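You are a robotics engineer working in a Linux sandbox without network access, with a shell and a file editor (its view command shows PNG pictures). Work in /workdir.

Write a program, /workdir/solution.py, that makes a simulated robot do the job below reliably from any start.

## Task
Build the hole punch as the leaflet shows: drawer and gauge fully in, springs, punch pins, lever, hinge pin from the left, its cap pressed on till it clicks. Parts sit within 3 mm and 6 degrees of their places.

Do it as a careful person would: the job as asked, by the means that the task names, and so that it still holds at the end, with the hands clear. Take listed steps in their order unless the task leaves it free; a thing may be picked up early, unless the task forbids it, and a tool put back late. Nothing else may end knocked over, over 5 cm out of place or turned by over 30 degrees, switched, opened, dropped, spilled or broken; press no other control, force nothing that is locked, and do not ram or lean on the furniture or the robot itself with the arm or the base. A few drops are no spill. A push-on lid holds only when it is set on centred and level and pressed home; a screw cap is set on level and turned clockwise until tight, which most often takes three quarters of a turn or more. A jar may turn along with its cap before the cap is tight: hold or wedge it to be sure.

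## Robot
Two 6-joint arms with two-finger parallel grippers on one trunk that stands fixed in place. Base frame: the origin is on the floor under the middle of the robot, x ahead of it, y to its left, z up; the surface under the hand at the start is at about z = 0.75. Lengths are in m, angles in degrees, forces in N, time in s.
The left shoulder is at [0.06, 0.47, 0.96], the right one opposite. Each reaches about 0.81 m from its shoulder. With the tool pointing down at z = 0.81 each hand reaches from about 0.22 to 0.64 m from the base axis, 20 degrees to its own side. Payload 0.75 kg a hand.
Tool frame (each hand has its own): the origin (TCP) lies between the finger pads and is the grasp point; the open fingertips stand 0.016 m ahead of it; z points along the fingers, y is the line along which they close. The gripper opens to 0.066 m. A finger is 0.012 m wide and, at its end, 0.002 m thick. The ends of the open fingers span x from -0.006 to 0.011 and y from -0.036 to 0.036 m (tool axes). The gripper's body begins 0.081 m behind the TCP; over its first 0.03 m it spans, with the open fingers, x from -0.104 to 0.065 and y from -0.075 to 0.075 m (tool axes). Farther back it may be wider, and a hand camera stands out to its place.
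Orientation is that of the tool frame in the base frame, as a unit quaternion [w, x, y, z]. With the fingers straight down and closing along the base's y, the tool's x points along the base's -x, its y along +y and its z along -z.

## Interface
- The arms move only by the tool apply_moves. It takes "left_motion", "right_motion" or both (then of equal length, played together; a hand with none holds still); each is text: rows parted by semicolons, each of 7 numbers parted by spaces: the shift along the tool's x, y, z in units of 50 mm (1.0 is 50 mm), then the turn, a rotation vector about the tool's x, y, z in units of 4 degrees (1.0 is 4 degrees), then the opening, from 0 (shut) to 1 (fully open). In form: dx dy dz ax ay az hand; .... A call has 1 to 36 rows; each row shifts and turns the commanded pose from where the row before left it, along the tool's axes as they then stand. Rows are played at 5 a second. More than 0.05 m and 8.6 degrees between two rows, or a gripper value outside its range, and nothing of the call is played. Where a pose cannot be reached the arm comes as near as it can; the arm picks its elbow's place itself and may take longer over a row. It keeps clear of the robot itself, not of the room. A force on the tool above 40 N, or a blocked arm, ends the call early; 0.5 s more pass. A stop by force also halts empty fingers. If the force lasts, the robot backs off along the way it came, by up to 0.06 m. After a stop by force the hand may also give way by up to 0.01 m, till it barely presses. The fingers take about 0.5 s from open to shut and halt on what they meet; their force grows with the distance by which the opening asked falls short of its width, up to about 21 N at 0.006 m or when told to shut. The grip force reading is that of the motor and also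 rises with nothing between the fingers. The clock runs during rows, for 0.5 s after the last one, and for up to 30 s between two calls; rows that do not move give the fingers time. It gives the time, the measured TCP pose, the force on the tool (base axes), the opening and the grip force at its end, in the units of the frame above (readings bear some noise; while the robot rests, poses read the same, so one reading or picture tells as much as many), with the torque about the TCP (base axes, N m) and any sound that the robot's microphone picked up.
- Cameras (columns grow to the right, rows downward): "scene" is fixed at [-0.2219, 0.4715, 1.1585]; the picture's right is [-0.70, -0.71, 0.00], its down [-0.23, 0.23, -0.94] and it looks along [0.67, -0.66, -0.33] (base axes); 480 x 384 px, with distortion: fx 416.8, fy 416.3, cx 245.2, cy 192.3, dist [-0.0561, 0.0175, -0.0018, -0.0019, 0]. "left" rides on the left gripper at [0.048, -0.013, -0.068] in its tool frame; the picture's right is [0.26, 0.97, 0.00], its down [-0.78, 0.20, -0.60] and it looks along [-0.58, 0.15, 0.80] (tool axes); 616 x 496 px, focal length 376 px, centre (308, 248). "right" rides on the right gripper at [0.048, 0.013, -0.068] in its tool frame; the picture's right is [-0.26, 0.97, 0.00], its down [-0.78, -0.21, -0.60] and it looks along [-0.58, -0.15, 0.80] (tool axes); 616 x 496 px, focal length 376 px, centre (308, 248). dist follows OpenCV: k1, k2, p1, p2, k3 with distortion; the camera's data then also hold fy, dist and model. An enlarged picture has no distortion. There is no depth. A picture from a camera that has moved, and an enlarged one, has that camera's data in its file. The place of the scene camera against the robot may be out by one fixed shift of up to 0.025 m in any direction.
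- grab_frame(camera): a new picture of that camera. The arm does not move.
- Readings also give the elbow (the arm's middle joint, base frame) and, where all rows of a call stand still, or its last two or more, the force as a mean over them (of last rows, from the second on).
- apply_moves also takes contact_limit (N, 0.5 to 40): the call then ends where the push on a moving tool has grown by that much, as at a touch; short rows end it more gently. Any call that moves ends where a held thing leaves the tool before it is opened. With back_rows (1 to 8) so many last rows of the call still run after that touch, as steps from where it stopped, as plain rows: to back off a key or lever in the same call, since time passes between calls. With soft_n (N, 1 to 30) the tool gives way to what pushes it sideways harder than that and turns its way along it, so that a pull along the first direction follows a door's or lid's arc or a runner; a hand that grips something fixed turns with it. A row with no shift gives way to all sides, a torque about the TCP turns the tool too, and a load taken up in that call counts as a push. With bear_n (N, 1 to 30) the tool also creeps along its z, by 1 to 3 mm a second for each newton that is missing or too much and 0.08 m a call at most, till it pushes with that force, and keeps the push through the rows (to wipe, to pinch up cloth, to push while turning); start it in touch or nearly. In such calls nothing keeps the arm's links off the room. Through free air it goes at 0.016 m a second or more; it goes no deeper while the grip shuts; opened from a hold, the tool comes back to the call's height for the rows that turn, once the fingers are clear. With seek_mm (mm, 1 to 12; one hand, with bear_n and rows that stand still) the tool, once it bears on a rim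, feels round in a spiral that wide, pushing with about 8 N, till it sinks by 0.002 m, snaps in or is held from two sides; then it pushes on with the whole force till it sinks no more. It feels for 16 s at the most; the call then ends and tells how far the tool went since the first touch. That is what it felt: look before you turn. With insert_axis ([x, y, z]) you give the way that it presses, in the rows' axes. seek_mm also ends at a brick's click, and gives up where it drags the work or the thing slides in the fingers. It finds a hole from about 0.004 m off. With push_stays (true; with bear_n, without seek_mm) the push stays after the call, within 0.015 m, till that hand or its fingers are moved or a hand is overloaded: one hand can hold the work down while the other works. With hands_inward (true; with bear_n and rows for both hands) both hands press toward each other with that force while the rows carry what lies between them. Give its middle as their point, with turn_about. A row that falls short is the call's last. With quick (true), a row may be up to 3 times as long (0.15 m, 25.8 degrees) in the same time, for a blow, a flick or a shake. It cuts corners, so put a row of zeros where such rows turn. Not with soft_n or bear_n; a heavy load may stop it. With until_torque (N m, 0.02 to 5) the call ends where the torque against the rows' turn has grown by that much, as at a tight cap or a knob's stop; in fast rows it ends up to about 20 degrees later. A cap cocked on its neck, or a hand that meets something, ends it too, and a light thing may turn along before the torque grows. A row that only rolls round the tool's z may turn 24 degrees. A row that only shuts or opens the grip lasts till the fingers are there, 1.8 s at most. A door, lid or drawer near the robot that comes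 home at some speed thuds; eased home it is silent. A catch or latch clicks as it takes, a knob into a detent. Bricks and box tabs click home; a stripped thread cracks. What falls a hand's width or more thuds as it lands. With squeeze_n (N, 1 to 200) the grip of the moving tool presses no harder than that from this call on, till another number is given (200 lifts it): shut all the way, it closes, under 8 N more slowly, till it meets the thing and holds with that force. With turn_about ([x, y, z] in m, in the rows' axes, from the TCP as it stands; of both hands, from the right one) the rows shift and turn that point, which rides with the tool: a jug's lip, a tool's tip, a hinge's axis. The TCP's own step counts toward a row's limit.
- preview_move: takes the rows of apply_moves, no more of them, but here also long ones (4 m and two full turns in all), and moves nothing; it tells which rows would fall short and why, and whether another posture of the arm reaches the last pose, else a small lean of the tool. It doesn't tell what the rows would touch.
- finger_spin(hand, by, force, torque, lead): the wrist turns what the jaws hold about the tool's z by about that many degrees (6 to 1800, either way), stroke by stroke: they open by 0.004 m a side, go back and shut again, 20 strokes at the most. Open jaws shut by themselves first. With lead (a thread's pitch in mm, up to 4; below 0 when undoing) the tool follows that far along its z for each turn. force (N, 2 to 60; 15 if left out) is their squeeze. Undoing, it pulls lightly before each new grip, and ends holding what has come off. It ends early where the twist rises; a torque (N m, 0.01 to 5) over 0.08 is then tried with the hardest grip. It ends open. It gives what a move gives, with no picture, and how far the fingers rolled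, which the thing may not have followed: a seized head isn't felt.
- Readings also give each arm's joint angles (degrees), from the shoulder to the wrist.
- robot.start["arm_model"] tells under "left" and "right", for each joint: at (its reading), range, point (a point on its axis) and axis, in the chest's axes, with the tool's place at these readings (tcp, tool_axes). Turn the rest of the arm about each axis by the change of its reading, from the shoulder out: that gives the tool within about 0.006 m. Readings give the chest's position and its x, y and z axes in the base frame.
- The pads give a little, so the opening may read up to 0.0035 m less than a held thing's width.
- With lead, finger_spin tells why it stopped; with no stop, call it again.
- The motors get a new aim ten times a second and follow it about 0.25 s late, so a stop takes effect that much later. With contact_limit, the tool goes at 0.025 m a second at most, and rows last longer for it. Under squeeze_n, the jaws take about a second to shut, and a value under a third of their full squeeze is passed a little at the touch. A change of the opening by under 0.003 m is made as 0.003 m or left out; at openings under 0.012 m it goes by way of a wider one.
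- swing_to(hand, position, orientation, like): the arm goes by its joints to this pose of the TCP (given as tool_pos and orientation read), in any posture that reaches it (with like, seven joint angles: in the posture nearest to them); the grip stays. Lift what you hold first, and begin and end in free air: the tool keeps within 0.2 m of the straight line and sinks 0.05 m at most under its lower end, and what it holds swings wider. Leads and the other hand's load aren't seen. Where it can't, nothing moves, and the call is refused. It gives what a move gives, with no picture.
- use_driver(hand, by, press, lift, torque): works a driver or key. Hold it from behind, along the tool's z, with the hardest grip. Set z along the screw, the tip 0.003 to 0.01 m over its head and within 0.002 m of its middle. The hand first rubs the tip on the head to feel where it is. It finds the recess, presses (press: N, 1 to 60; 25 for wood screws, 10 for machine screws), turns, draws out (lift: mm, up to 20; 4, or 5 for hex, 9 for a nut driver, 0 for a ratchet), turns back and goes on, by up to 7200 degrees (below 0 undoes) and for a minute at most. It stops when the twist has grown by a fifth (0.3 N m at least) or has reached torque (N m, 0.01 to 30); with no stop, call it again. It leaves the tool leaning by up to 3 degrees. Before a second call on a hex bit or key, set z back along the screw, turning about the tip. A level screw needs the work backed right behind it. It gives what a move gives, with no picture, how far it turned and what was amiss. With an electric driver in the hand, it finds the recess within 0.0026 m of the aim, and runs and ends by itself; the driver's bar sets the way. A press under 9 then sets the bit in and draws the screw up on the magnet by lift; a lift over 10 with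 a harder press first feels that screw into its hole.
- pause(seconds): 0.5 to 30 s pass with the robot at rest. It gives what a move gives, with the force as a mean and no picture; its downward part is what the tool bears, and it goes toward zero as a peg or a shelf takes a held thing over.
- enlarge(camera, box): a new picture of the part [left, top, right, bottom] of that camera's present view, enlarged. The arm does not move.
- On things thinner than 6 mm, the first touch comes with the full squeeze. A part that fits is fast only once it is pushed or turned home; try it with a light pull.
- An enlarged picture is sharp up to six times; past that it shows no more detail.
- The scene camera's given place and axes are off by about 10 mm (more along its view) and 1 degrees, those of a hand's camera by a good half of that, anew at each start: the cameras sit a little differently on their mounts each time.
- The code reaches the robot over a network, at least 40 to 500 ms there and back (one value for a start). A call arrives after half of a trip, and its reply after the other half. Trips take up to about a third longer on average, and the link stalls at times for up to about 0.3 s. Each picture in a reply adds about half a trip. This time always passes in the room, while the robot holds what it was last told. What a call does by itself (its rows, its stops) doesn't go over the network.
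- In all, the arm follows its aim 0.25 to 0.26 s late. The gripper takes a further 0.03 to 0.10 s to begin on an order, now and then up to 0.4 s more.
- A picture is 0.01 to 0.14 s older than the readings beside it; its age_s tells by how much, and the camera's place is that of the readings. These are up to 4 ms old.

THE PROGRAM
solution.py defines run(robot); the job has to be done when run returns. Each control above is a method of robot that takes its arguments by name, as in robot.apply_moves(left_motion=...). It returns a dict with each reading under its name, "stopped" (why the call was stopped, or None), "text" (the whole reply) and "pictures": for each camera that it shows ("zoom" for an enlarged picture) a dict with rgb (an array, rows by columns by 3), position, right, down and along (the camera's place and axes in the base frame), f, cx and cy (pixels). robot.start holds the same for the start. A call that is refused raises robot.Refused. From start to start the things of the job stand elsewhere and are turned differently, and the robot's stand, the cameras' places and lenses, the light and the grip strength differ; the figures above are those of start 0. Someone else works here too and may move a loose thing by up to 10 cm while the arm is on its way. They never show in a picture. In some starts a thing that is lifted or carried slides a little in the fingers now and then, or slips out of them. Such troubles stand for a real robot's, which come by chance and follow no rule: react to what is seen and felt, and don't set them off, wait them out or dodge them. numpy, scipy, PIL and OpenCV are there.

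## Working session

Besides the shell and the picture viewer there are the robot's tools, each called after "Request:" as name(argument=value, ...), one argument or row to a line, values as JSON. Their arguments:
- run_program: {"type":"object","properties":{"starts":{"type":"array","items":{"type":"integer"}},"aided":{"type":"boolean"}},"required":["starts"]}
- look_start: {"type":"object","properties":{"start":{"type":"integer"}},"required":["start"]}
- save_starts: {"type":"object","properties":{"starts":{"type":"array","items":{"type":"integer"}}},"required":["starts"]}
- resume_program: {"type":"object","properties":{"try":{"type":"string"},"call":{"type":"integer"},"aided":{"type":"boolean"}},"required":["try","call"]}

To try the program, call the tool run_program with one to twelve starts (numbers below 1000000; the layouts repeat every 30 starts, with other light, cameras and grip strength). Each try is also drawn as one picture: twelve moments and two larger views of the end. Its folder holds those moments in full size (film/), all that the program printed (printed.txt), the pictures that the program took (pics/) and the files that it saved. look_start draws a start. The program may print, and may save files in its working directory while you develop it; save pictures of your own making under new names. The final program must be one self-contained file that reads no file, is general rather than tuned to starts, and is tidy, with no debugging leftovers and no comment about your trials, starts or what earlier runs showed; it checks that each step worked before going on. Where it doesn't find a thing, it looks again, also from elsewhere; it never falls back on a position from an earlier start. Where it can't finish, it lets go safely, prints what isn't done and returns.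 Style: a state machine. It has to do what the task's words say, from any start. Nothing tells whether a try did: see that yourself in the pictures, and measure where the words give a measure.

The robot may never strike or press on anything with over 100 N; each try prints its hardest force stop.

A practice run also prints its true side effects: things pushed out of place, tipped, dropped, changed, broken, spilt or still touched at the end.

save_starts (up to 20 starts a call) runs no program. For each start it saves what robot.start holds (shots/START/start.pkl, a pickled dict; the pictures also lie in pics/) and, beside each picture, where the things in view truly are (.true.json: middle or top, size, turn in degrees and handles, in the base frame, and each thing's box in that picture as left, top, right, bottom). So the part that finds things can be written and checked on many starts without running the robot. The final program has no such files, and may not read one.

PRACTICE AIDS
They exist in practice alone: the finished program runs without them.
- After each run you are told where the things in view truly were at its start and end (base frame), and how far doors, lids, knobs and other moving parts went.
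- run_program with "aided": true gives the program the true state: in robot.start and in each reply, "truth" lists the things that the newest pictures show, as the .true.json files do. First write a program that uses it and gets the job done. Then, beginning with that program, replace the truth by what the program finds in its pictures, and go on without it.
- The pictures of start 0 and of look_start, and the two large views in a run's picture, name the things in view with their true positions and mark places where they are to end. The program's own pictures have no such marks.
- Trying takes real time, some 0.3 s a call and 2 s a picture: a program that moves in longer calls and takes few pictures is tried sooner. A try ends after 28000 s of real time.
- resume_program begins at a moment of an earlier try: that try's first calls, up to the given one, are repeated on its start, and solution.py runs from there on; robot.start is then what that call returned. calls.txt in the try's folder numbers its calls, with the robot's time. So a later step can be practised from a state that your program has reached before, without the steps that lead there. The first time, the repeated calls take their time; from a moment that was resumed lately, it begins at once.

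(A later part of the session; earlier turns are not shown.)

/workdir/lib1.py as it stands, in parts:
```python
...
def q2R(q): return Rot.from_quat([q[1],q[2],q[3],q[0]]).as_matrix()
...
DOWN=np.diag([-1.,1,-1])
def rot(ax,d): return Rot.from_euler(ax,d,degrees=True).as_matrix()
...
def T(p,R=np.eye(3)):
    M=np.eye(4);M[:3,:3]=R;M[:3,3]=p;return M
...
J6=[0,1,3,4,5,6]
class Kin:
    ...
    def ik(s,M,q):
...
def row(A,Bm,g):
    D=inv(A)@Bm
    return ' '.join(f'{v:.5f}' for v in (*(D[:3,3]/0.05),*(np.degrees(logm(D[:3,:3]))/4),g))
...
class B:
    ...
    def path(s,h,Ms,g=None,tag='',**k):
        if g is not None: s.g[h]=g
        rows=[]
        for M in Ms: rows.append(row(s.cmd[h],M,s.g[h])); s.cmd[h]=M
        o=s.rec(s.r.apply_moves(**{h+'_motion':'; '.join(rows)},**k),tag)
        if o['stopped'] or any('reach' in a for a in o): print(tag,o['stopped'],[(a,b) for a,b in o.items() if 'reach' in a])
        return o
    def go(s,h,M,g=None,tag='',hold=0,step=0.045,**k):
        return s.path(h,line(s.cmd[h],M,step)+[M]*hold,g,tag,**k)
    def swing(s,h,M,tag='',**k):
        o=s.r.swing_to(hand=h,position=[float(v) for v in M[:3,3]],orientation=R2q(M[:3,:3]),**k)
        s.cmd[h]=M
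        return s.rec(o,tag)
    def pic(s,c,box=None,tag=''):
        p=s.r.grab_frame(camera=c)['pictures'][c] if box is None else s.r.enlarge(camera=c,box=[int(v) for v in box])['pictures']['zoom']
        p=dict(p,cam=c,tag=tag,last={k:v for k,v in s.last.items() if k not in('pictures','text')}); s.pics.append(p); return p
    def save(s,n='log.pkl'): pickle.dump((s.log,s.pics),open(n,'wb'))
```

```bash
cd /workdir; cat > an2.py <<'E'
from lib1 import *
import sys
for st in (0,7):
    log,_=pickle.load(open(f'runs/005_start{st}/log.pkl','rb'))
    start=pickle.load(open(f'shots/{st}/start.pkl','rb'))
    K={h:Kin(start,h) for h in('left','right')}
    prev=None;seg=0
    rec=[]
    for tag,o,cmd in log:
        if ' ' not in tag: seg+=1; continue
        h=tag.split()[1]
        qr=np.radians(o[h+'_joint angles'])[J6]
        M=T(np.array(o[h+'_tool_pos']),q2R(o[h+'_orientation']))
        qm=K[h].ik(M,qr); qc=K[h].ik(cmd[h],qr)
        if st==0 and seg==2: print(tag[:5],np.round(np.degrees(qc-qm),2),np.round(np.degrees(qm-prev),2) if prev is not None else '',np.round(np.degrees(qm-qr),2),o[h+'_force'])
        if prev is not None and tag.startswith('rand'): rec.append((seg,np.degrees(qc-qm),np.degrees(qm-prev)))
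        prev=qm
    for sg in (2,3,4):
        E=np.array([r[1] for r in rec if r[0]==sg][1:]);D=np.array([r[2] for r in rec if r[0]==sg][1:])
        print(st,sg,'pos',[f'{E[D[:,j]>0.3,j].mean():.2f}±{E[D[:,j]>0.3,j].std():.2f}' for j in range(6)])
        print(st,sg,'neg',[f'{E[D[:,j]<-0.3,j].mean():.2f}±{E[D[:,j]<-0.3,j].std():.2f}' for j in range(6)])
E
python3 an2.py
```

```text
rand  [ 0.2  -1.38 -1.18 -0.18  0.28  0.41]  [ 0.01 -0.   -0.01 -0.06  0.06 -0.01] [-1.6, -4.1, -4.1]
pause [ 0.21 -1.38 -1.03 -0.09  0.19  0.3 ] [-0.01  0.   -0.16 -0.09  0.09  0.12] [-0.   -0.   -0.06  0.05  0.05  0.01] [-2.0, -2.5, -3.2]
pause [ 0.13 -1.37 -0.92  0.    0.14  0.2 ] [ 0.08 -0.   -0.11 -0.09  0.05  0.09] [ 0.07  0.09 -0.07 -0.04  0.1   0.1 ] [-0.8, -2.0, -2.1]
rand  [ 0.01 -0.48 -0.32  0.13  0.27 -0.17] [ 0.    0.94  1.42  7.23 -0.11 -6.91] [-0.02  0.04 -0.06 -0.01 -0.01 -0.01] [-1.2, -1.8, 2.1]
rand  [ 0.34 -1.86 -0.4  -0.42  0.47  0.27] [ 0.67 -1.4   0.82 -5.53  0.18  3.87] [-0.05  0.04 -0.04  0.06  0.07 -0.04] [8.4, 9.1, -1.6]
rand  [-0.22 -0.26 -1.69 -0.05  0.32  0.42] [-1.68 -0.05 -1.51 -0.77 -1.4   0.7 ] [ 0.07 -0.01  0.05 -0.02 -0.03  0.06] [-6.0, -8.9, -0.7]
rand  [ 0.05 -0.74  0.18  0.53  0.02  0.11] [0.99 0.32 2.   6.27 0.43 0.33] [-0.04  0.11 -0.05 -0.04 -0.    0.09] [1.9, 0.9, 3.6]
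rand  [ 0.35 -0.81 -0.88 -0.25  0.01 -0.35] [-0.    0.1  -2.39 -1.3  -1.28 -2.26] [-0.04  0.01 -0.04 -0.04  0.02  0.03] [-7.1, -8.0, -0.5]
rand  [-0.07 -0.42 -0.35 -0.27  0.4  -0.21] [-0.4   1.61  2.67 -2.89 -0.02 -0.05] [-0.04  0.02  0.03 -0.03 -0.   -0.02] [0.8, 0.8, 3.1]
rand  [ 0.32 -2.14 -0.75  0.29 -0.49  0.41] [ 0.05 -0.49 -1.77  3.7  -1.86  1.8 ] [ 0.01  0.03 -0.04 -0.03  0.03 -0.02] [0.9, 0.2, -4.5]
pause [ 0.29 -1.93 -0.63 -0.07 -0.2   0.37] [ 0.03 -0.21 -0.12  0.36 -0.28  0.04] [ 0.05  0.02 -0.05  0.03  0.15  0.02] [3.2, 3.1, -3.1]
pause [ 0.29 -1.81 -0.67 -0.05 -0.12  0.36] [-0.   -0.12  0.04 -0.02 -0.08  0.  ] [ 0.04  0.   -0.02 -0.09  0.07  0.02] [2.5, 1.9, -3.2]
rand  [ 0.09 -0.47 -0.04 -0.26  0.05 -0.21] [-1.84  0.64  0.95 -5.    5.03 -3.94] [ 0.    0.04 -0.07  0.01 -0.   -0.12] [-1.0, -0.9, 2.5]
rand  [ 0.24 -1.93 -0.89 -0.04 -0.21 -0.13] [ 0.86 -1.27 -0.5   4.24 -4.91 -0.13] [-0.04 -0.03 -0.06 -0.05 -0.01  0.05] [3.0, 3.3, -3.8]
rand  [ 0.32 -1.54 -1.52 -0.19  0.33  0.37] [ 0.19 -0.2  -0.8  -1.58  0.    4.46] [-0.05 -0.03  0.03  0.07 -0.   -0.1 ] [1.1, -0.4, -5.2]
rand  [ 0.01 -0.23 -0.19 -0.32  0.17  0.86] [-0.51  1.67 -0.23 -3.67  2.8   1.56] [ 0.04  0.04 -0.1  -0.1   0.09  0.06] [-0.5, -0.3, 3.4]
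rand  [ 0.23 -0.42 -0.22  0.36 -0.06  0.14] [0.75 0.23 0.57 1.88 0.16 1.26] [-0.01 -0.03  0.07 -0.03 -0.05  0.02] [1.7, 0.2, 3.4]
rand  [ 0.18 -1.78 -0.43  0.13  0.27 -0.29] [ 2.08 -0.61  1.24  0.81 -1.05 -1.25] [ 0.07 -0.04  0.01 -0.01 -0.   -0.03] [8.5, 11.5, -1.0]
rand  [-0.07 -0.65 -0.67  0.26 -0.02 -0.41] [-1.88 -0.03  0.05  3.35 -3.03 -0.33] [-0.02 -0.07  0.06 -0.07 -0.03  0.04] [0.8, 0.6, 0.6]
pause [-0.03 -0.67 -0.68  0.18  0.1  -0.34] [-0.04  0.02  0.01  0.08 -0.12 -0.07] [-0.06 -0.05 -0.03  0.01  0.05 -0.03] [0.5, 2.1, 1.3]
pause [-0.02 -0.67 -0.72  0.18  0.14 -0.33] [-0.01 -0.    0.04  0.   -0.04 -0.01] [ 0.03 -0.05  0.01  0.01  0.01 -0.04] [-0.4, 1.4, 1.7]
rand  [ 0.24 -0.21 -1.35 -0.21  0.37  0.57] [ 1.8   0.47 -2.15 -0.16  6.7   0.92] [-0.07 -0.08  0.06  0.05  0.01 -0.01] [-7.2, -9.4, -0.5]
rand  [-0.04 -0.25 -0.21  0.11 -0.21 -0.83] [-2.83  0.06  2.36 -0.65 -3.43 -4.4 ] [-0.   -0.02  0.02 -0.1  -0.12  0.09] [1.5, 0.9, 2.7]
rand  [ 0.16 -0.39 -1.32 -0.4   0.06  0.55] [ 2.41 -0.05 -1.39 -1.75 -0.57  4.21] [ 0.01 -0.08  0.13 -0.05 -0.09 -0.  ] [-7.1, -8.4, -1.5]
rand  [ 0.13 -1.29  0.05 -0.49 -0.18 -0.41] [-3.01  0.14  0.03 -4.    2.45 -6.36] [-0.01  0.06 -0.04  0.05  0.06  0.04] [5.4, 6.5, -0.1]
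rand  [-0.08 -1.61 -0.06  0.15  0.1   0.04] [ 3.07 -0.56  1.37 -0.35  0.7  -0.05] [-0.04 -0.    0.02  0.01 -0.04 -0.01] [8.1, 11.4, -2.1]
rand  [-0.2  -1.72 -0.16  0.34 -0.4   0.47] [-1.54 -0.22  0.25  3.78 -4.16  0.96] [-0.07 -0.02  0.07  0.09 -0.1   0.06] [8.3, 9.0, -1.4]
rand  [ 0.11 -1.8  -1.33 -0.12  0.22  0.17] [ 1.87 -0.74 -2.19 -1.73  1.99  2.81] [-0.    0.04 -0.03 -0.14 -0.   -0.03] [-0.2, -0.5, -5.3]
pause [ 0.16 -1.75 -1.02 -0.2  -0.05  0.13] [-0.05 -0.05 -0.31  0.08  0.28  0.04] [-0.05 -0.01 -0.04  0.14 -0.03  0.  ] [1.2, 0.0, -4.4]
pause [ 0.14 -1.79 -0.74 -0.11 -0.21  0.09] [ 0.02  0.05 -0.27 -0.09  0.16  0.04] [-0.03  0.14 -0.21  0.05  0.13  0.04] [1.5, 1.0, -3.9]
back  [-0.25 -0.55 -0.25  0.24 -0.04 -0.43] [-1.16 -0.15  1.01  1.35 -0.85  0.09] [ 0.   -0.01 -0.01 -0.11 -0.03  0.03] [1.3, 3.3, 2.8]
ramp  [-0.02 -0.38 -0.53  0.09  0.15 -0.21] [-0.03  0.03  0.08  0.35  0.01 -0.02] [-0.03 -0.08 -0.02  0.05 -0.02  0.01] [-2.0, -2.0, 2.0]
ramp  [ 0.19 -0.47 -0.63 -0.03 -0.01  0.08] [-0.    0.28 -0.11  0.31  0.36 -0.09] [-0.03  0.01 -0.13  0.06  0.14 -0.08] [-3.9, -6.6, -0.1]
ramp  [ 0.24 -0.46 -0.78 -0.03  0.03  0.19] [ 0.15  0.19 -0.04  0.21  0.16  0.09] [ 0.01  0.09 -0.07 -0.03  0.1   0.01] [-5.9, -9.4, 0.2]
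ramp  [ 0.32 -0.5  -0.95 -0.06 -0.02  0.32] [ 0.13  0.24 -0.03  0.23  0.25  0.06] [ 0.04 -0.06 -0.   -0.   -0.05 -0.03] [-7.1, -10.0, -1.5]
ramp  [ 0.25 -0.36 -1.08  0.13  0.18  0.49] [ 0.27  0.06 -0.07  0.01  0.    0.04] [ 0.01  0.    0.03  0.   -0.05  0.01] [-6.7, -9.8, -0.4]
ramp  [ 0.3  -0.44 -1.06  0.04  0.23  0.39] [ 0.14  0.28 -0.22  0.29  0.15  0.29] [ 0.05 -0.02  0.01 -0.01  0.   -0.09] [-6.3, -9.7, -1.7]
ramp  [ 0.32 -0.36 -1.16  0.14  0.38  0.33] [ 0.18  0.12 -0.1   0.1   0.04  0.26] [-0.07  0.    0.01  0.1  -0.05 -0.13] [-7.7, -9.2, -1.2]
ramp  [ 0.26 -0.56 -1.02  0.12  0.34  0.43] [ 0.27  0.4  -0.35  0.22  0.24  0.09] [-0.    0.   -0.03  0.01 -0.11 -0.03] [-7.0, -9.4, -0.9]
ramp  [ 0.28 -0.67 -0.82  0.01  0.08  0.54] [ 0.17  0.31 -0.4   0.31  0.46  0.1 ] [-0.03  0.01 -0.04  0.02  0.05 -0.04] [-7.1, -10.5, -0.5]
ramp  [ 0.27 -0.54 -0.96  0.11  0.22  0.66] [ 0.22  0.06 -0.06  0.1   0.06  0.08] [-0.01 -0.03  0.    0.03  0.01 -0.06] [-5.3, -10.1, -1.0]
ramp  [ 0.25 -0.45 -1.11  0.07  0.21  0.13] [ 0.22  0.12 -0.04  0.24  0.21  0.73] [ 0.01 -0.01 -0.04 -0.03  0.02  0.07] [-7.5, -10.3, -0.7]
ramp  [ 0.19 -0.24 -1.36  0.25  0.45  0.19] [ 0.26 -0.02  0.05  0.01 -0.04  0.14] [ 0.07 -0.02  0.01 -0.02 -0.02  0.01] [-6.3, -9.3, -0.9]
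ramp  [-0.01 -0.51 -0.96  0.06  0.12 -0.01] [-0.    0.07 -0.2  -0.    0.13  0.01] [ 0.07 -0.05  0.   -0.02  0.01  0.01] [-6.6, -9.2, -0.4]
ramp  [-0.2  -0.75 -0.69 -0.07 -0.2  -0.22] [-0.01  0.04 -0.07 -0.07  0.12  0.01] [ 0.05 -0.01  0.04  0.01  0.03  0.02] [-6.0, -8.0, -1.9]
ramp  [-0.18 -1.   -0.41 -0.19  0.04 -0.34] [-0.22  0.05 -0.08 -0.08 -0.44 -0.09] [-0.06  0.04 -0.04  0.13 -0.01  0.04] [0.6, 3.0, 0.8]
ramp  [-0.15 -1.15 -0.22 -0.29 -0.13 -0.33] [-0.23 -0.04  0.01 -0.11 -0.03 -0.2 ] [ 0.01 -0.01 -0.03  0.02  0.06  0.03] [0.7, 1.5, -1.0]
ramp  [-0.08 -1.32 -0.13 -0.37 -0.19 -0.06] [-0.27 -0.03  0.1  -0.12 -0.14 -0.47] [ 0.03 -0.04  0.07  0.01 -0.07  0.06] [4.9, 7.3, 0.3]
ramp  [-0.09 -1.47 -0.1  -0.26  0.09 -0.04] [-0.19 -0.05  0.17 -0.31 -0.48 -0.22] [-0.05 -0.09  0.15 -0.01 -0.16 -0.07] [5.8, 8.9, 0.9]
ramp  [-0.05 -1.73 -0.19 -0.47  0.07  0.01] [-0.24  0.05  0.29  0.01 -0.18 -0.25] [ 0.01 -0.04  0.04  0.   -0.14 -0.01] [7.1, 10.5, -0.7]
ramp  [-0.23 -2.    0.11 -0.33 -0.2  -0.14] [-0.03  0.07 -0.1  -0.34  0.07 -0.05] [-0.02  0.03 -0.16  0.07  0.13 -0.06] [7.2, 11.0, -1.1]
ramp  [-0.17 -2.18  0.25 -0.35 -0.38 -0.25] [-0.25 -0.01  0.06 -0.18 -0.02 -0.09] [ 0.03  0.02 -0.11 -0.01  0.11 -0.05] [4.2, 6.0, -2.0]
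ramp  [-0.25 -2.07  0.12 -0.32 -0.1  -0.05] [-0.12 -0.32  0.34 -0.24 -0.48 -0.4 ] [ 0.01  0.01 -0.07 -0.05  0.03  0.05] [8.4, 10.5, -2.0]
ramp  [-0.13 -1.81 -0.28 -0.21  0.22 -0.13] [-0.32 -0.45  0.59 -0.31 -0.51 -0.12] [-0.01 -0.05  0.03 -0.06  0.01  0.03] [8.2, 10.1, -1.4]
ramp  [-0.09 -1.9  -0.17 -0.33 -0.09 -0.23] [-0.24 -0.11  0.09 -0.08  0.11 -0.1 ] [-0.05 -0.06  0.02  0.06  0.02  0.02] [8.3, 10.7, -1.0]
0 2 pos ['0.16±0.11', '-0.41±0.19', '-0.19±0.20', '0.27±0.17', '0.11±0.16', '0.39±0.21']
0 2 neg ['-0.05±0.11', '-1.85±0.16', '-1.22±0.32', '-0.21±0.19', '-0.07±0.26', '-0.42±0.20']
0 3 pos ['0.27±0.21', '-0.02±0.14', '0.04±0.15', '0.23±0.13', '-0.06±0.22', '0.34±0.27']
0 3 neg ['-0.25±0.17', '-0.98±0.10', '-0.93±0.15', '-0.17±0.14', '-0.18±0.21', '-0.49±0.21']
0 4 pos ['0.31±0.16', '-0.50±0.22', '-0.06±0.42', '0.16±0.10', '0.32±0.29', '0.29±0.21']
0 4 neg ['-0.20±0.13', '-1.86±0.16', '-1.13±0.28', '-0.35±0.14', '-0.08±0.16', '-0.28±0.25']
7 2 pos ['0.23±0.10', '-0.55±0.13', '0.01±0.29', '0.23±0.09', '0.20±0.18', '0.33±0.12']
7 2 neg ['-0.14±0.09', '-2.03±0.12', '-0.88±0.19', '-0.23±0.10', '-0.25±0.14', '-0.36±0.14']
7 3 pos ['0.26±0.17', '-0.05±0.15', '0.01±0.17', '0.19±0.19', '0.18±0.17', '0.30±0.32']
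7 3 neg ['-0.40±0.23', '-1.04±0.13', '-0.86±0.14', '-0.01±0.14', '-0.21±0.13', '-0.39±0.30']
7 4 pos ['0.16±0.12', '-0.64±0.19', '-0.08±0.35', '0.26±0.11', '0.13±0.22', '0.44±0.18']
7 4 neg ['-0.22±0.15', '-2.18±0.14', '-0.66±0.34', '-0.21±0.07', '-0.18±0.36', '-0.46±0.14']
```

```bash
cd /workdir; cat > views.py <<'E'
CAM={'left':(np.array([0.048,-0.013,-0.068]),np.array([-0.58,0.15,0.80])),'right':(np.array([0.048,0.013,-0.068]),np.array([-0.58,-0.15,0.80]))}
def ori(yaw,tilt): return rot('z',yaw)@rot('y',-tilt)@DOWN
def view(h,target,d,yaw,tilt):
    R=ori(yaw,tilt); c,a=CAM[h]
    return T(np.array(target)-R@(a*d+c),R)
def qseed(h,M):
    sg=1 if h=='right' else -1
    az=np.arctan2(M[1,3]+sg*0.47,M[0,3]-0.06)
    yaw=np.arctan2(-M[1,0],-M[0,0])
    return np.array([sg*az,0.2,1.4,0,1.3,sg*((az-yaw+np.pi)%(2*np.pi)-np.pi)])
E
cat > e3.py <<'E'
def run(robot):
    b=B(robot)
    def shot(h,tg,d,yaw,tilt,zoom,tag):
        M=view(h,tg,d,yaw,tilt)
        q=b.k[h].ik(M,qseed(h,M))
        if q is None: print('no ik',tag); return
        U=b.cmd[h].copy();U[2,3]=max(U[2,3],0.95); b.go(h,U)
        U=M.copy();U[2,3]=max(U[2,3],0.95)
        try: b.swing(h,U)
        except robot.Refused as e: print(tag,e); return
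        b.go(h,M); b.rec(robot.pause(seconds=2))
        b.pic(h,tag=tag)
        for z in zoom:
            b.pic(h,[308-308/z,248-248/z,308+308/z,248+248/z],tag=tag+f'_z{z}')
    b.swing('left',T([0.3,0.40,1.0],DOWN))
    B0=np.array([0.375,-0.05,0])
    shot('right',B0+[0.02,0,0.80],0.24,0,0,[1.6],'base_front')
    shot('right',B0+[0.02,0,0.80],0.24,90,0,[1.6],'base_r')
    shot('right',B0+[0.02,-0.05,0.80],0.22,80,30,[2],'base_rlow')
    shot('right',B0+[0.02,0.,0.80],0.24,40,-15,[1.6],'base_top')
    shot('right',B0+[0.02,0.,0.80],0.26,130,0,[1.6],'base_rb')
    shot('right',B0+[0.04,0.05,0.82],0.2,60,20,[4],'cheek_l_in')
    shot('right',B0+[0.02,-0.035,0.80],0.2,20,-10,[5],'guide')
    shot('right',[0.339,-0.333,0.771],0.22,0,-10,[1.6],'drawer')
    shot('right',[0.339,-0.333,0.771],0.22,70,10,[1.6],'drawer2')
    shot('right',[0.45,-0.316,0.771],0.22,0,0,[1.6],'hinge')
    shot('right',[0.49,-0.328,0.774],0.18,-70,20,[5],'cap')
    shot('right',[0.434,-0.38,0.774],0.18,20,0,[5],'hingetip')
    shot('right',[0.434,-0.26,0.774],0.18,20,0,[5],'hingehead')
    shot('right',[0.50,-0.177,0.783],0.2,20,20,[3],'pin')
    b.go('right',T(b.cmd['right'][:3,3]+[0,0,0.1],b.cmd['right'][:3,:3]))
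    b.swing('right',T([0.3,-0.4,1.0],DOWN))
    shot('left',B0+[0.0,0,0.80],0.24,-90,0,[1.6],'base_l')
    shot('left',B0+[0.0,0.05,0.80],0.22,-80,30,[2],'base_llow')
    shot('left',[0.429,0.225,0.779],0.22,0,-10,[1.6],'lever')
    shot('left',[0.429,0.225,0.779],0.22,-90,25,[1.6],'lever2')
    shot('left',[0.293,0.213,0.773],0.22,-20,0,[1.8],'gauge')
    shot('left',[0.293,0.213,0.773],0.22,-120,10,[1.8],'gauge2')
    shot('left',[0.48,0.125,0.771],0.18,-30,15,[6],'spring')
    b.save()
E
cat lib1.py views.py e3.py > solution.py
```

```text
(no output)
```

Request:
run_program(
  starts=[0],
)

```text
start 0: the program ran to its end; ended at 175 s after 129 calls; force stops 0; side effects: none; picture: runs/006_start0/film.png
truly, at the start (base frame, m): chip drawer middle [0.339, -0.333, 0.771], turned 48.0 degrees; paper gauge middle [0.293, 0.213, 0.773], turned -90.0 degrees; return spring middle [0.492, 0.041, 0.771], turned 38.0 degrees; punch pin middle [0.492, -0.103, 0.783], turned -168.0 degrees; return spring middle [0.48, 0.125, 0.771], turned -90.0 degrees; punch pin middle [0.508, -0.177, 0.783], turned -115.0 degrees; punch lever middle [0.429, 0.225, 0.779], turned -90.0 degrees; hinge pin middle [0.434, -0.316, 0.774], turned 0.0 degrees; pin cap middle [0.49, -0.328, 0.774], turned -157.0 degrees; punch base middle [0.375, -0.05, 0.806], turned -90.0 degrees; punch parts board middle [0.395, -0.05, 0.765], turned -90.0 degrees; punch leaflet middle [0.663, -0.062, 0.883], turned -88.0 degrees; index card middle [0.66, 0.32, 0.751], turned -87.0 degrees
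truly, at the end (base frame, m): chip drawer middle [0.339, -0.333, 0.771], turned 48.0 degrees; paper gauge middle [0.293, 0.213, 0.773], turned -90.0 degrees; return spring middle [0.492, 0.041, 0.771], turned 38.0 degrees; punch pin middle [0.492, -0.103, 0.783], turned -168.0 degrees; return spring middle [0.48, 0.125, 0.771], turned -90.0 degrees; punch lever middle [0.429, 0.225, 0.779], turned -90.0 degrees; hinge pin middle [0.434, -0.316, 0.774], turned 0.0 degrees; pin cap middle [0.49, -0.328, 0.774], turned -157.0 degrees; punch base middle [0.375, -0.05, 0.806], turned -90.0 degrees; punch parts board middle [0.395, -0.05, 0.765], turned -90.0 degrees; index card middle [0.66, 0.32, 0.751], turned -87.0 degrees; punch leaflet middle [0.663, -0.062, 0.883], turned -88.0 degrees; rubber stamp middle [0.76, 0.33, 0.789], turned -85.0 degrees
truly, parts that move: white-clipped folder cover turns from 0 (shut) to 182 (open) degrees: -0 at the start, -0 to -0 on the way, -0 at the end; manila folder cover turns from 0 (shut) to 182 (open) degrees: -0 at the start, -0 to -0 on the way, -0 at the end; navy folder cover turns from 0 (shut) to 182 (open) degrees: -0 at the start, -0 to -0 on the way, -0 at the end; stationery drawer slides from 0 (shut) to 270 (open) mm: 0 at the start, 0 to 0 on the way, 0 at the end
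```

```bash
cd /workdir; cat runs/006_start0/printed.txt; cat > mont.py <<'E'
import pickle,sys,numpy as np,cv2
def load(run): return pickle.load(open(f'/workdir/runs/{run}/log.pkl','rb'))
def mont(imgs,tags,out,cols=3,scale=1.0):
    ims=[]
    for im,t in zip(imgs,tags):
        im=cv2.resize(np.ascontiguousarray(im),(int(616*scale),int(496*scale)),interpolation=cv2.INTER_AREA if scale<1 else cv2.INTER_CUBIC)
        cv2.putText(im,t,(4,16),0,0.5,(255,0,255),1); ims.append(im)
    while len(ims)%cols: ims.append(ims[0]*0)
    W=np.vstack([np.hstack(ims[i:i+cols]) for i in range(0,len(ims),cols)])
    cv2.imwrite(out,W[:,:,::-1])
if __name__=='__main__':
    _,P=load(sys.argv[1])
    if len(sys.argv)==2: print([(i,p['tag']) for i,p in enumerate(P)])
    else:
        I=[int(a) for a in sys.argv[2].split(',')]
        mont([P[i]['rgb'] for i in I],[f"{i} {P[i]['tag']}" for i in I],'/workdir/pics/a.png',int(sys.argv[3]) if len(sys.argv)>3 else 3,float(sys.argv[4]) if len(sys.argv)>4 else 1)
E
python3 mont.py 006_start0;python3 mont.py 006_start0 1,3,5,7,9,11
```

```text
[(0, 'base_front'), (1, 'base_front_z1.6'), (2, 'base_r'), (3, 'base_r_z1.6'), (4, 'base_rlow'), (5, 'base_rlow_z2'), (6, 'base_top'), (7, 'base_top_z1.6'), (8, 'base_rb'), (9, 'base_rb_z1.6'), (10, 'cheek_l_in'), (11, 'cheek_l_in_z4'), (12, 'guide'), (13, 'guide_z5'), (14, 'drawer'), (15, 'drawer_z1.6'), (16, 'drawer2'), (17, 'drawer2_z1.6'), (18, 'hinge'), (19, 'hinge_z1.6'), (20, 'cap'), (21, 'cap_z5'), (22, 'hingetip'), (23, 'hingetip_z5'), (24, 'hingehead'), (25, 'hingehead_z5'), (26, 'pin'), (27, 'pin_z3'), (28, 'base_l'), (29, 'base_l_z1.6'), (30, 'base_llow'), (31, 'base_llow_z2'), (32, 'lever'), (33, 'lever_z1.6'), (34, 'lever2'), (35, 'lever2_z1.6'), (36, 'gauge'), (37, 'gauge_z1.8'), (38, 'gauge2'),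 (39, 'gauge2_z1.8'), (40, 'spring'), (41, 'spring_z6')]
```

View /workdir/pics/a.png

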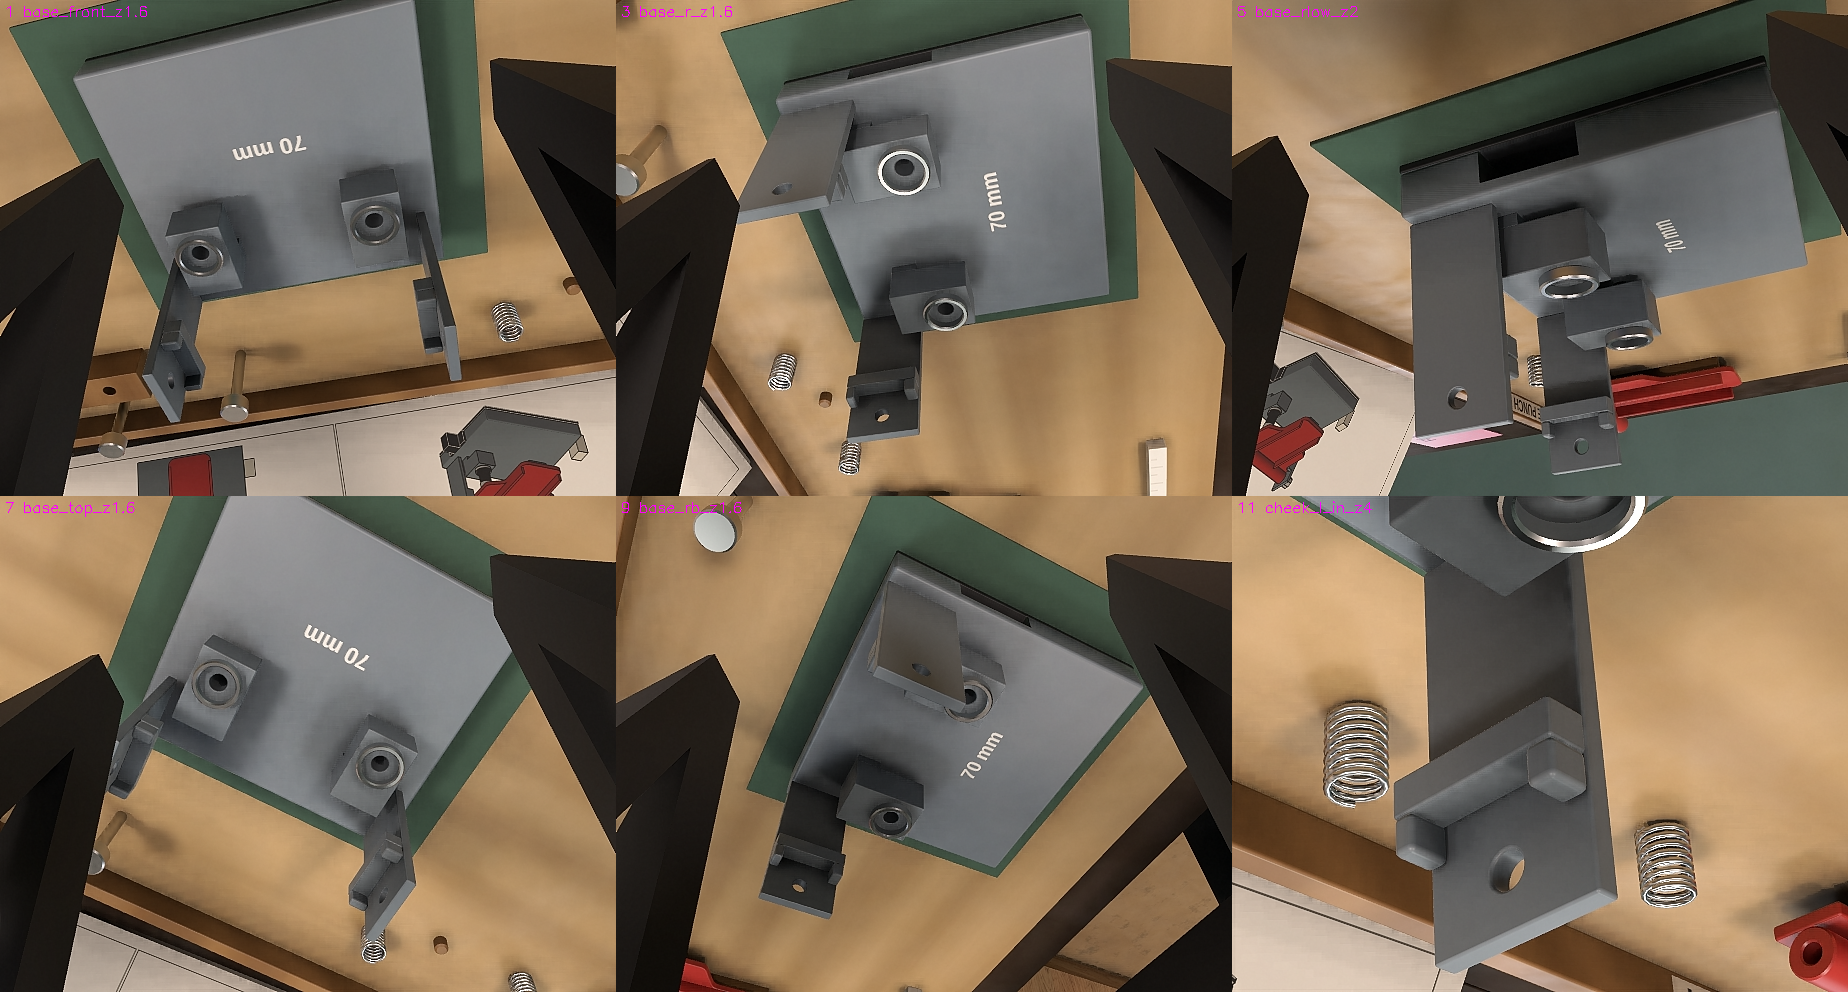

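```bash
cd /workdir; python3 mont.py 006_start0 13,15,17,19,21,23,25,27,29; cp pics/a.png pics/b.png; python3 mont.py 006_start0 31,33,35,37,39,41
```

```text
(no output)
```

View /workdir/pics/b.png

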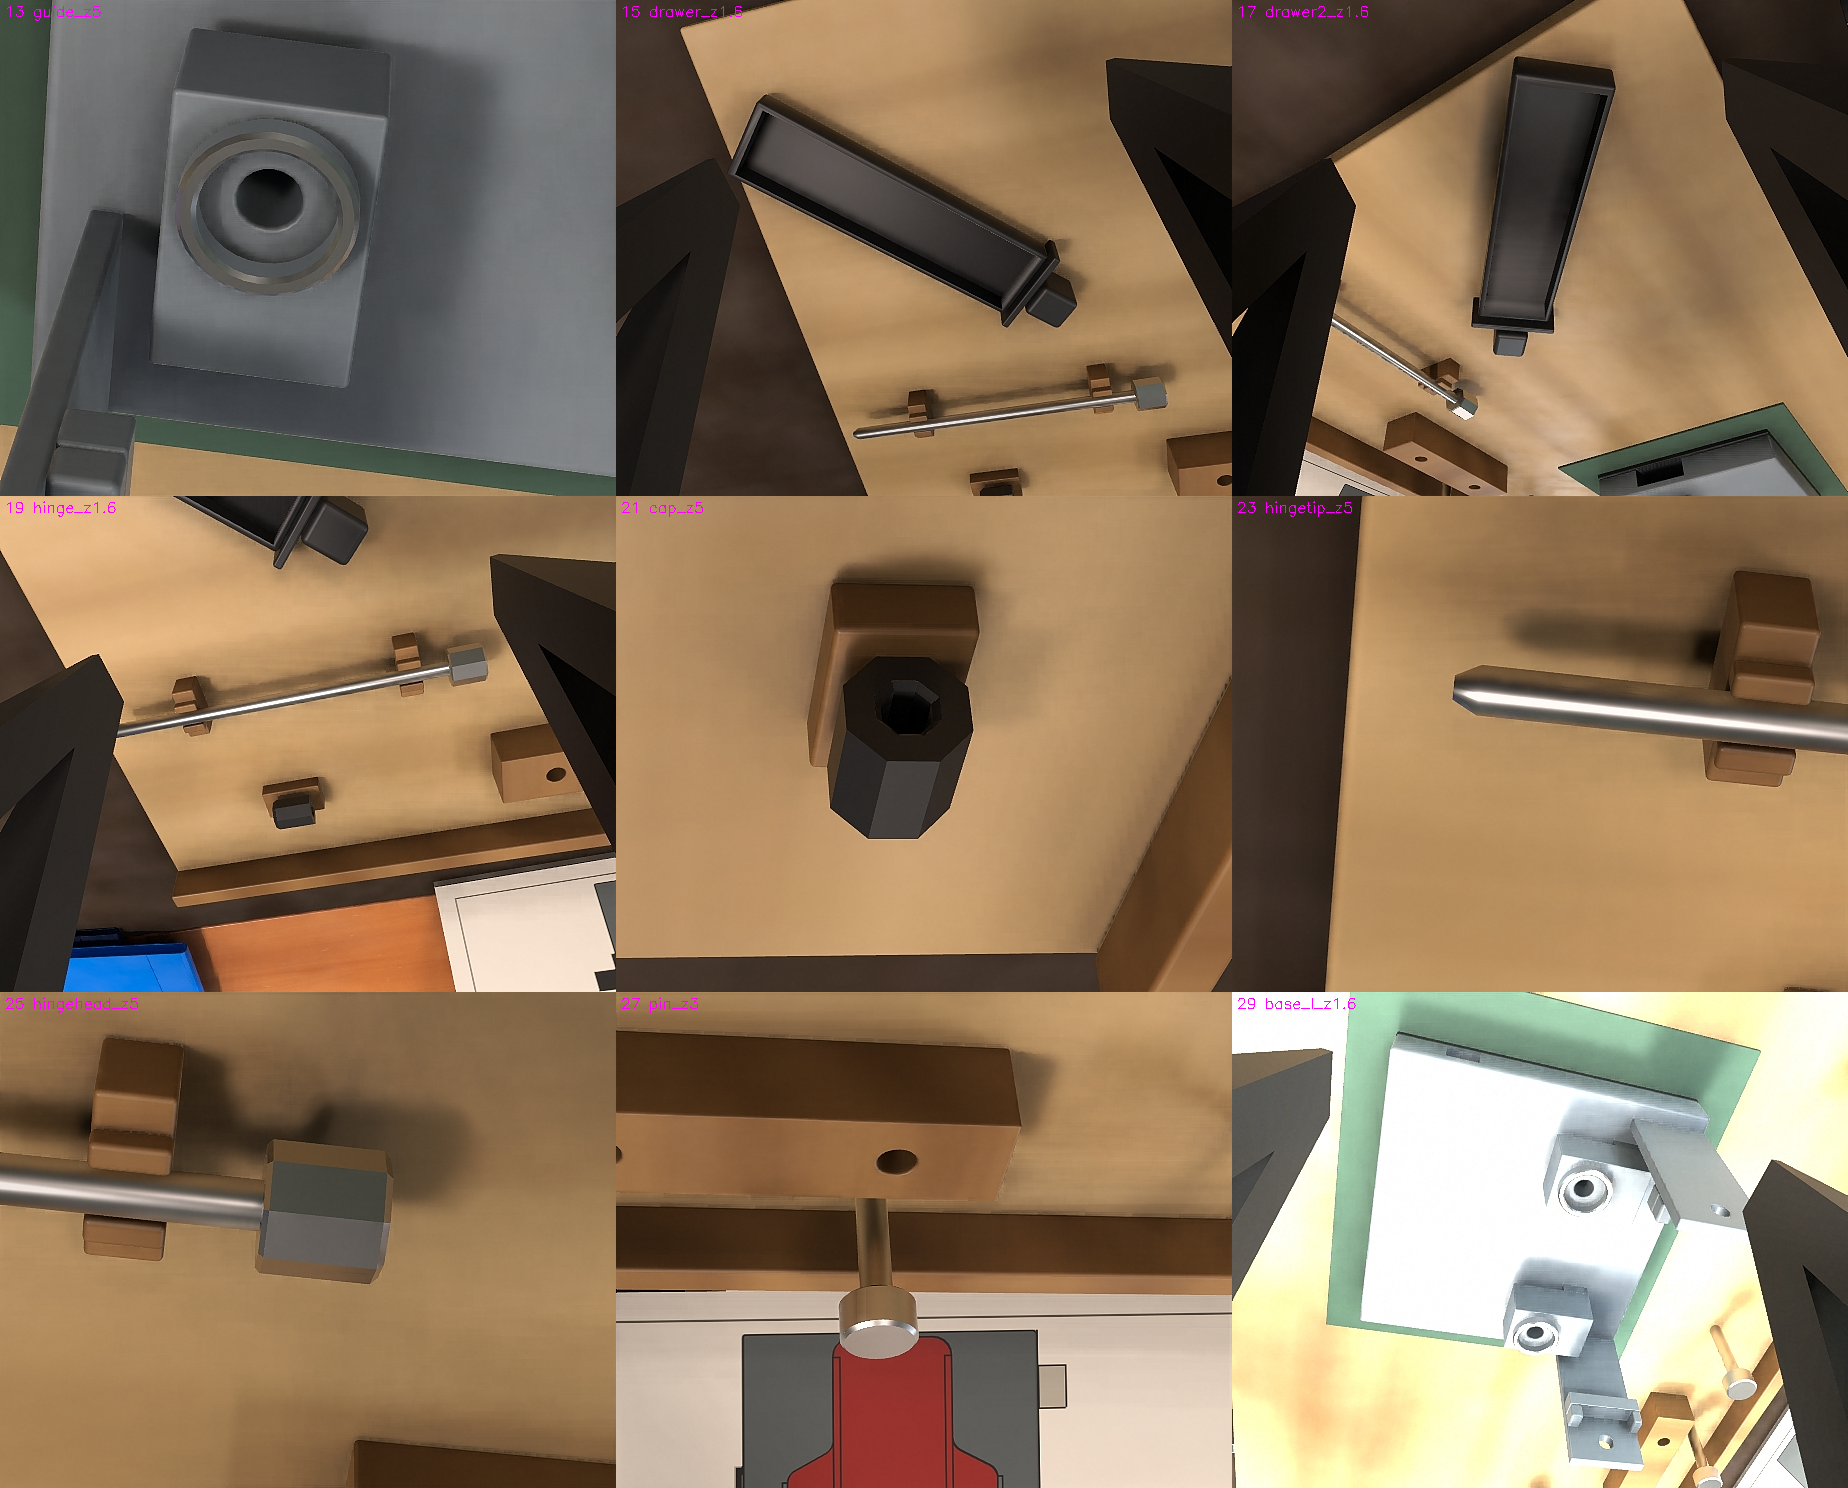

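View /workdir/pics/a.png

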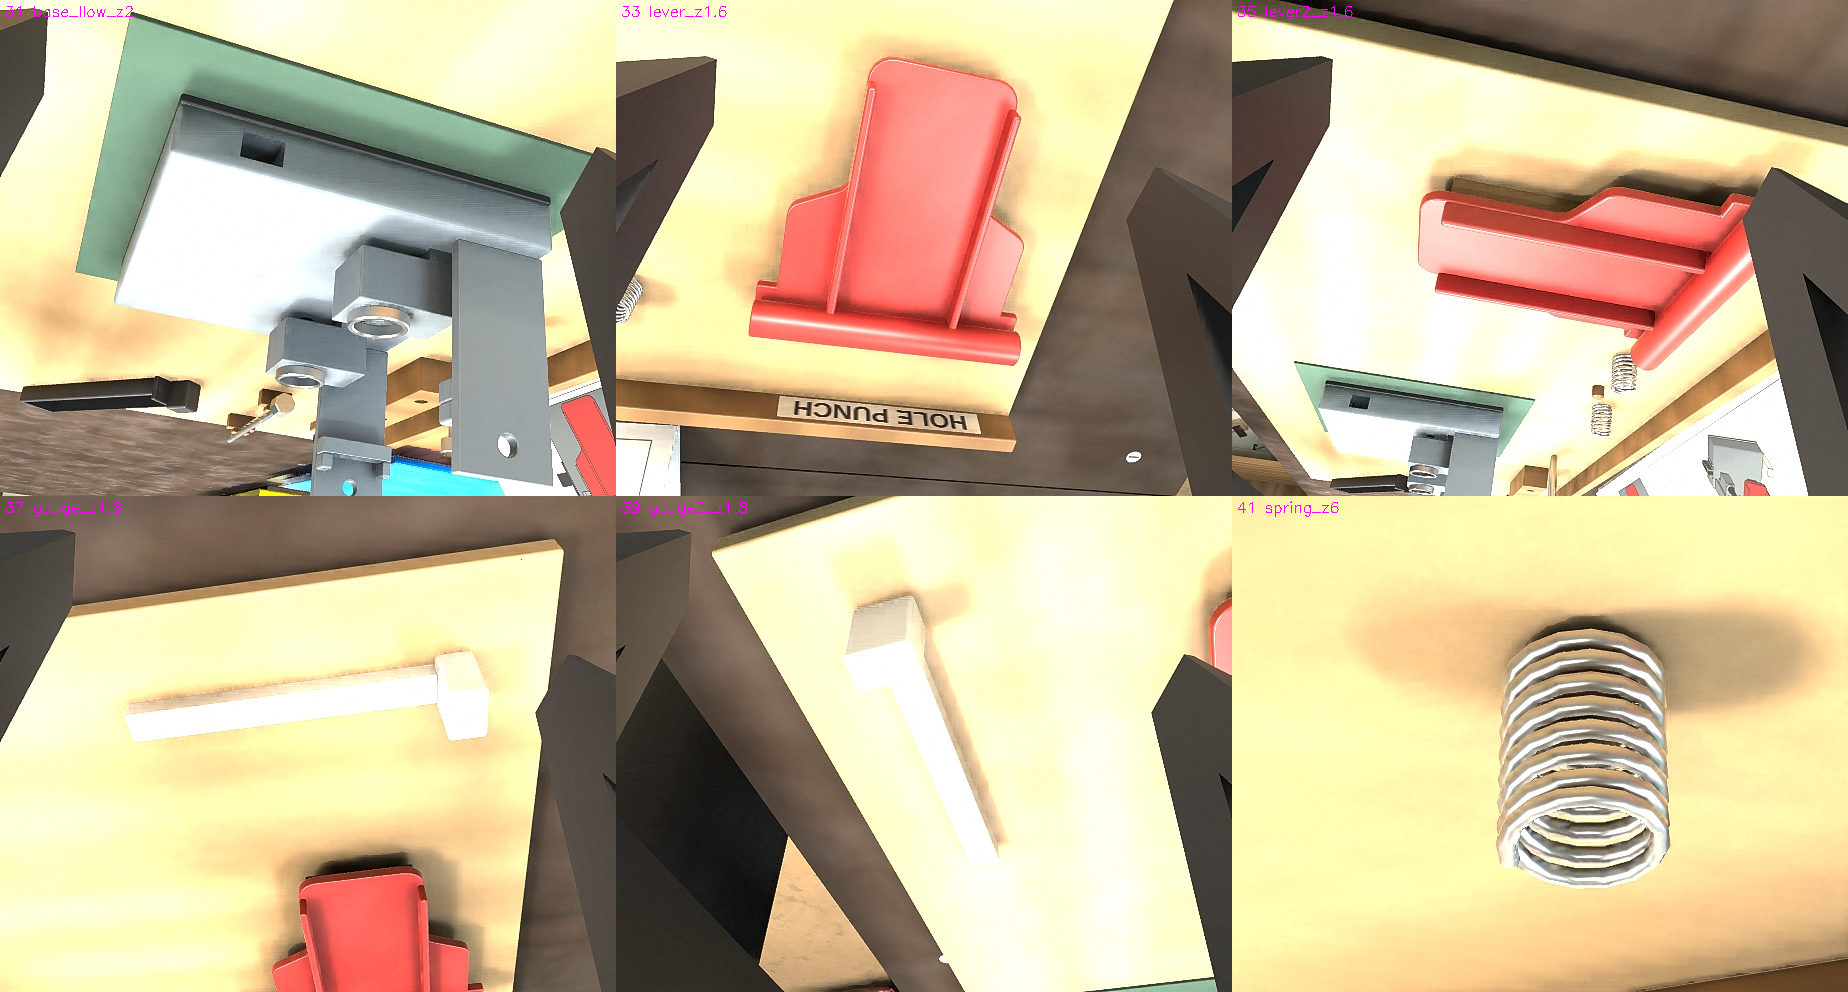

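```bash
cd /workdir; cat > e4.py <<'E'
def run(robot):
    b=B(robot)
    b.swing('left',T([0.33,0.2,0.95],DOWN))
    b.swing('right',T([0.33,-0.3,0.93],DOWN))
    for g in (1,0.75,0.5,0.25,0.18,0.):
        b.path('right',[b.cmd['right']]*3,g=g); b.pic('right',tag=f'g{g}'); print(g,b.last['right_finger_gap'],b.last['right_finger_force'])
    b.path('right',[b.cmd['right']]*3,g=1)
    b.path('left',[b.cmd['left']]*3,g=0.5)
    b.swing('right',view('right',[0.36,0.12,1.03],0.36,80,50))
    for yaw in (0,-45,-90,-135,60):
        b.swing('left',T([0.36,0.12,0.95],ori(yaw,0))); b.rec(robot.pause(seconds=1)); b.pic('right',tag=f'hand{yaw}')
        if yaw in(0,-90): b.pic('right',[208,80,408,241],tag=f'handz{yaw}')
    b.swing('right',T([0.33,-0.3,0.95],DOWN))
    # nearness allowed between the hands
    for tilt in (20,30):
        b.swing('left',T([0.36,0.065,0.92],ori(-90,tilt)))
        b.swing('right',T([0.36,-0.2,0.92],ori(90,tilt)))
        print(tilt,robot.preview_move(right_motion='; '.join([row(b.cmd['right'],T([0.36,-0.19,0.92],ori(90,tilt)),1)]*24))['text'])
    b.swing('left',T([0.33,0.3,0.95],DOWN))
    b.path('right',[b.cmd['right']]*3,g=0)
    b.swing('right',T([0.375,-0.15,0.9],ori(90,10)))
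    b.go('right',T([0.35,-0.15,0.795],ori(90,10)),hold=2)
    b.pic('right',tag='pre')
    for y in np.arange(-0.14,-0.085,0.005):
        o=b.go('right',T([0.35,y,0.795],ori(90,10)),hold=2); print(round(y,3),o['right_tool_pos'],o['right_force'],o['stopped'])
        if o['stopped']: break
    b.pic('right',tag='post')
    b.go('right',T([0.35,-0.16,0.9],ori(90,10)))
    b.save()
E
cat lib1.py views.py e4.py > solution.py
```

```text
(no output)
```

Request:
run_program(
  starts=[0],
)

```text
start 0: the program ran to its end; ended at 78 s after 60 calls; force stops 0; side effects: none; picture: runs/007_start0/film.png
truly, at the start (base frame, m): chip drawer middle [0.339, -0.333, 0.771], turned 48.0 degrees; paper gauge middle [0.293, 0.213, 0.773], turned -90.0 degrees; return spring middle [0.492, 0.041, 0.771], turned 38.0 degrees; punch pin middle [0.492, -0.103, 0.783], turned -168.0 degrees; return spring middle [0.48, 0.125, 0.771], turned -90.0 degrees; punch pin middle [0.508, -0.177, 0.783], turned -115.0 degrees; punch lever middle [0.429, 0.225, 0.779], turned -90.0 degrees; hinge pin middle [0.434, -0.316, 0.774], turned 0.0 degrees; pin cap middle [0.49, -0.328, 0.774], turned -157.0 degrees; punch base middle [0.375, -0.05, 0.806], turned -90.0 degrees; punch parts board middle [0.395, -0.05, 0.765], turned -90.0 degrees; punch leaflet middle [0.663, -0.062, 0.883], turned -88.0 degrees; index card middle [0.66, 0.32, 0.751], turned -87.0 degrees
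truly, at the end (base frame, m): chip drawer middle [0.339, -0.333, 0.771], turned 48.0 degrees; paper gauge middle [0.293, 0.213, 0.773], turned -90.0 degrees; return spring middle [0.492, 0.041, 0.771], turned 38.0 degrees; punch pin middle [0.492, -0.103, 0.783], turned -168.0 degrees; return spring middle [0.48, 0.125, 0.771], turned -90.0 degrees; punch lever middle [0.429, 0.225, 0.779], turned -90.0 degrees; hinge pin middle [0.434, -0.316, 0.774], turned 0.0 degrees; pin cap middle [0.49, -0.328, 0.774], turned -157.0 degrees; punch base middle [0.379, -0.032, 0.806], turned -93.0 degrees; punch parts board middle [0.395, -0.05, 0.765], turned -90.0 degrees; punch leaflet middle [0.663, -0.062, 0.883], turned -88.0 degrees; index card middle [0.66, 0.32, 0.751], turned -87.0 degrees
1 0.066 0.0
0.75 0.0501 0.1
0.5 0.033 0.1
0.25 0.0171 0.0
0.18 0.012 0.1
0.0 0.0 16.8
20 right hand would fall short: row 21, 22, 23, 24 (row 21: the arm would meet the other arm; short by 0.006 m and 0.0 degrees; no clear posture reaches the last pose from here; it does with the tool turned by [15.0, 0.0, 0.0] degrees about the base axes)
30 every row is in reach
-0.14 [0.3453, -0.1471, 0.7902] [-5.9, -7.5, 2.1] None
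-0.135 [0.3459, -0.1421, 0.7898] [-5.5, -7.2, 2.5] None
-0.13 [0.3465, -0.1371, 0.7888] [-6.3, -7.1, 2.2] None
-0.125 [0.3464, -0.1326, 0.7882] [-5.8, -6.8, 1.3] None
-0.12 [0.3465, -0.1274, 0.7884] [-5.1, -7.4, 2.3] None
-0.115 [0.3457, -0.1223, 0.788] [-6.0, -7.1, 2.0] None
-0.11 [0.3466, -0.122, 0.787] [-7.8, -12.0, 4.1] None
-0.105 [0.3486, -0.1201, 0.7859] [-8.4, -13.7, 5.1] None
-0.1 [0.3496, -0.115, 0.7856] [-6.9, -13.1, 3.3] None
-0.095 [0.35, -0.1101, 0.7861] [-6.9, -14.2, 3.6] None
-0.09 [0.3509, -0.1063, 0.7858] [-7.8, -14.8, 5.4] None
-0.085 [0.3521, -0.1022, 0.786] [-7.2, -16.2, 6.1] None
```

```bash
cd /workdir; cat runs/007_start0/printed.txt; python3 mont.py 007_start0 0,2,4,6,7,8,9,10,11,12,13,14 4 0.8
```

```text
1 0.066 0.0
0.75 0.0501 0.1
0.5 0.033 0.1
0.25 0.0171 0.0
0.18 0.012 0.1
0.0 0.0 16.8
20 right hand would fall short: row 21, 22, 23, 24 (row 21: the arm would meet the other arm; short by 0.006 m and 0.0 degrees; no clear posture reaches the last pose from here; it does with the tool turned by [15.0, 0.0, 0.0] degrees about the base axes)
30 every row is in reach
-0.14 [0.3453, -0.1471, 0.7902] [-5.9, -7.5, 2.1] None
-0.135 [0.3459, -0.1421, 0.7898] [-5.5, -7.2, 2.5] None
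-0.13 [0.3465, -0.1371, 0.7888] [-6.3, -7.1, 2.2] None
-0.125 [0.3464, -0.1326, 0.7882] [-5.8, -6.8, 1.3] None
-0.12 [0.3465, -0.1274, 0.7884] [-5.1, -7.4, 2.3] None
-0.115 [0.3457, -0.1223, 0.788] [-6.0, -7.1, 2.0] None
-0.11 [0.3466, -0.122, 0.787] [-7.8, -12.0, 4.1] None
-0.105 [0.3486, -0.1201, 0.7859] [-8.4, -13.7, 5.1] None
-0.1 [0.3496, -0.115, 0.7856] [-6.9, -13.1, 3.3] None
-0.095 [0.35, -0.1101, 0.7861] [-6.9, -14.2, 3.6] None
-0.09 [0.3509, -0.1063, 0.7858] [-7.8, -14.8, 5.4] None
-0.085 [0.3521, -0.1022, 0.786] [-7.2, -16.2, 6.1] None
```

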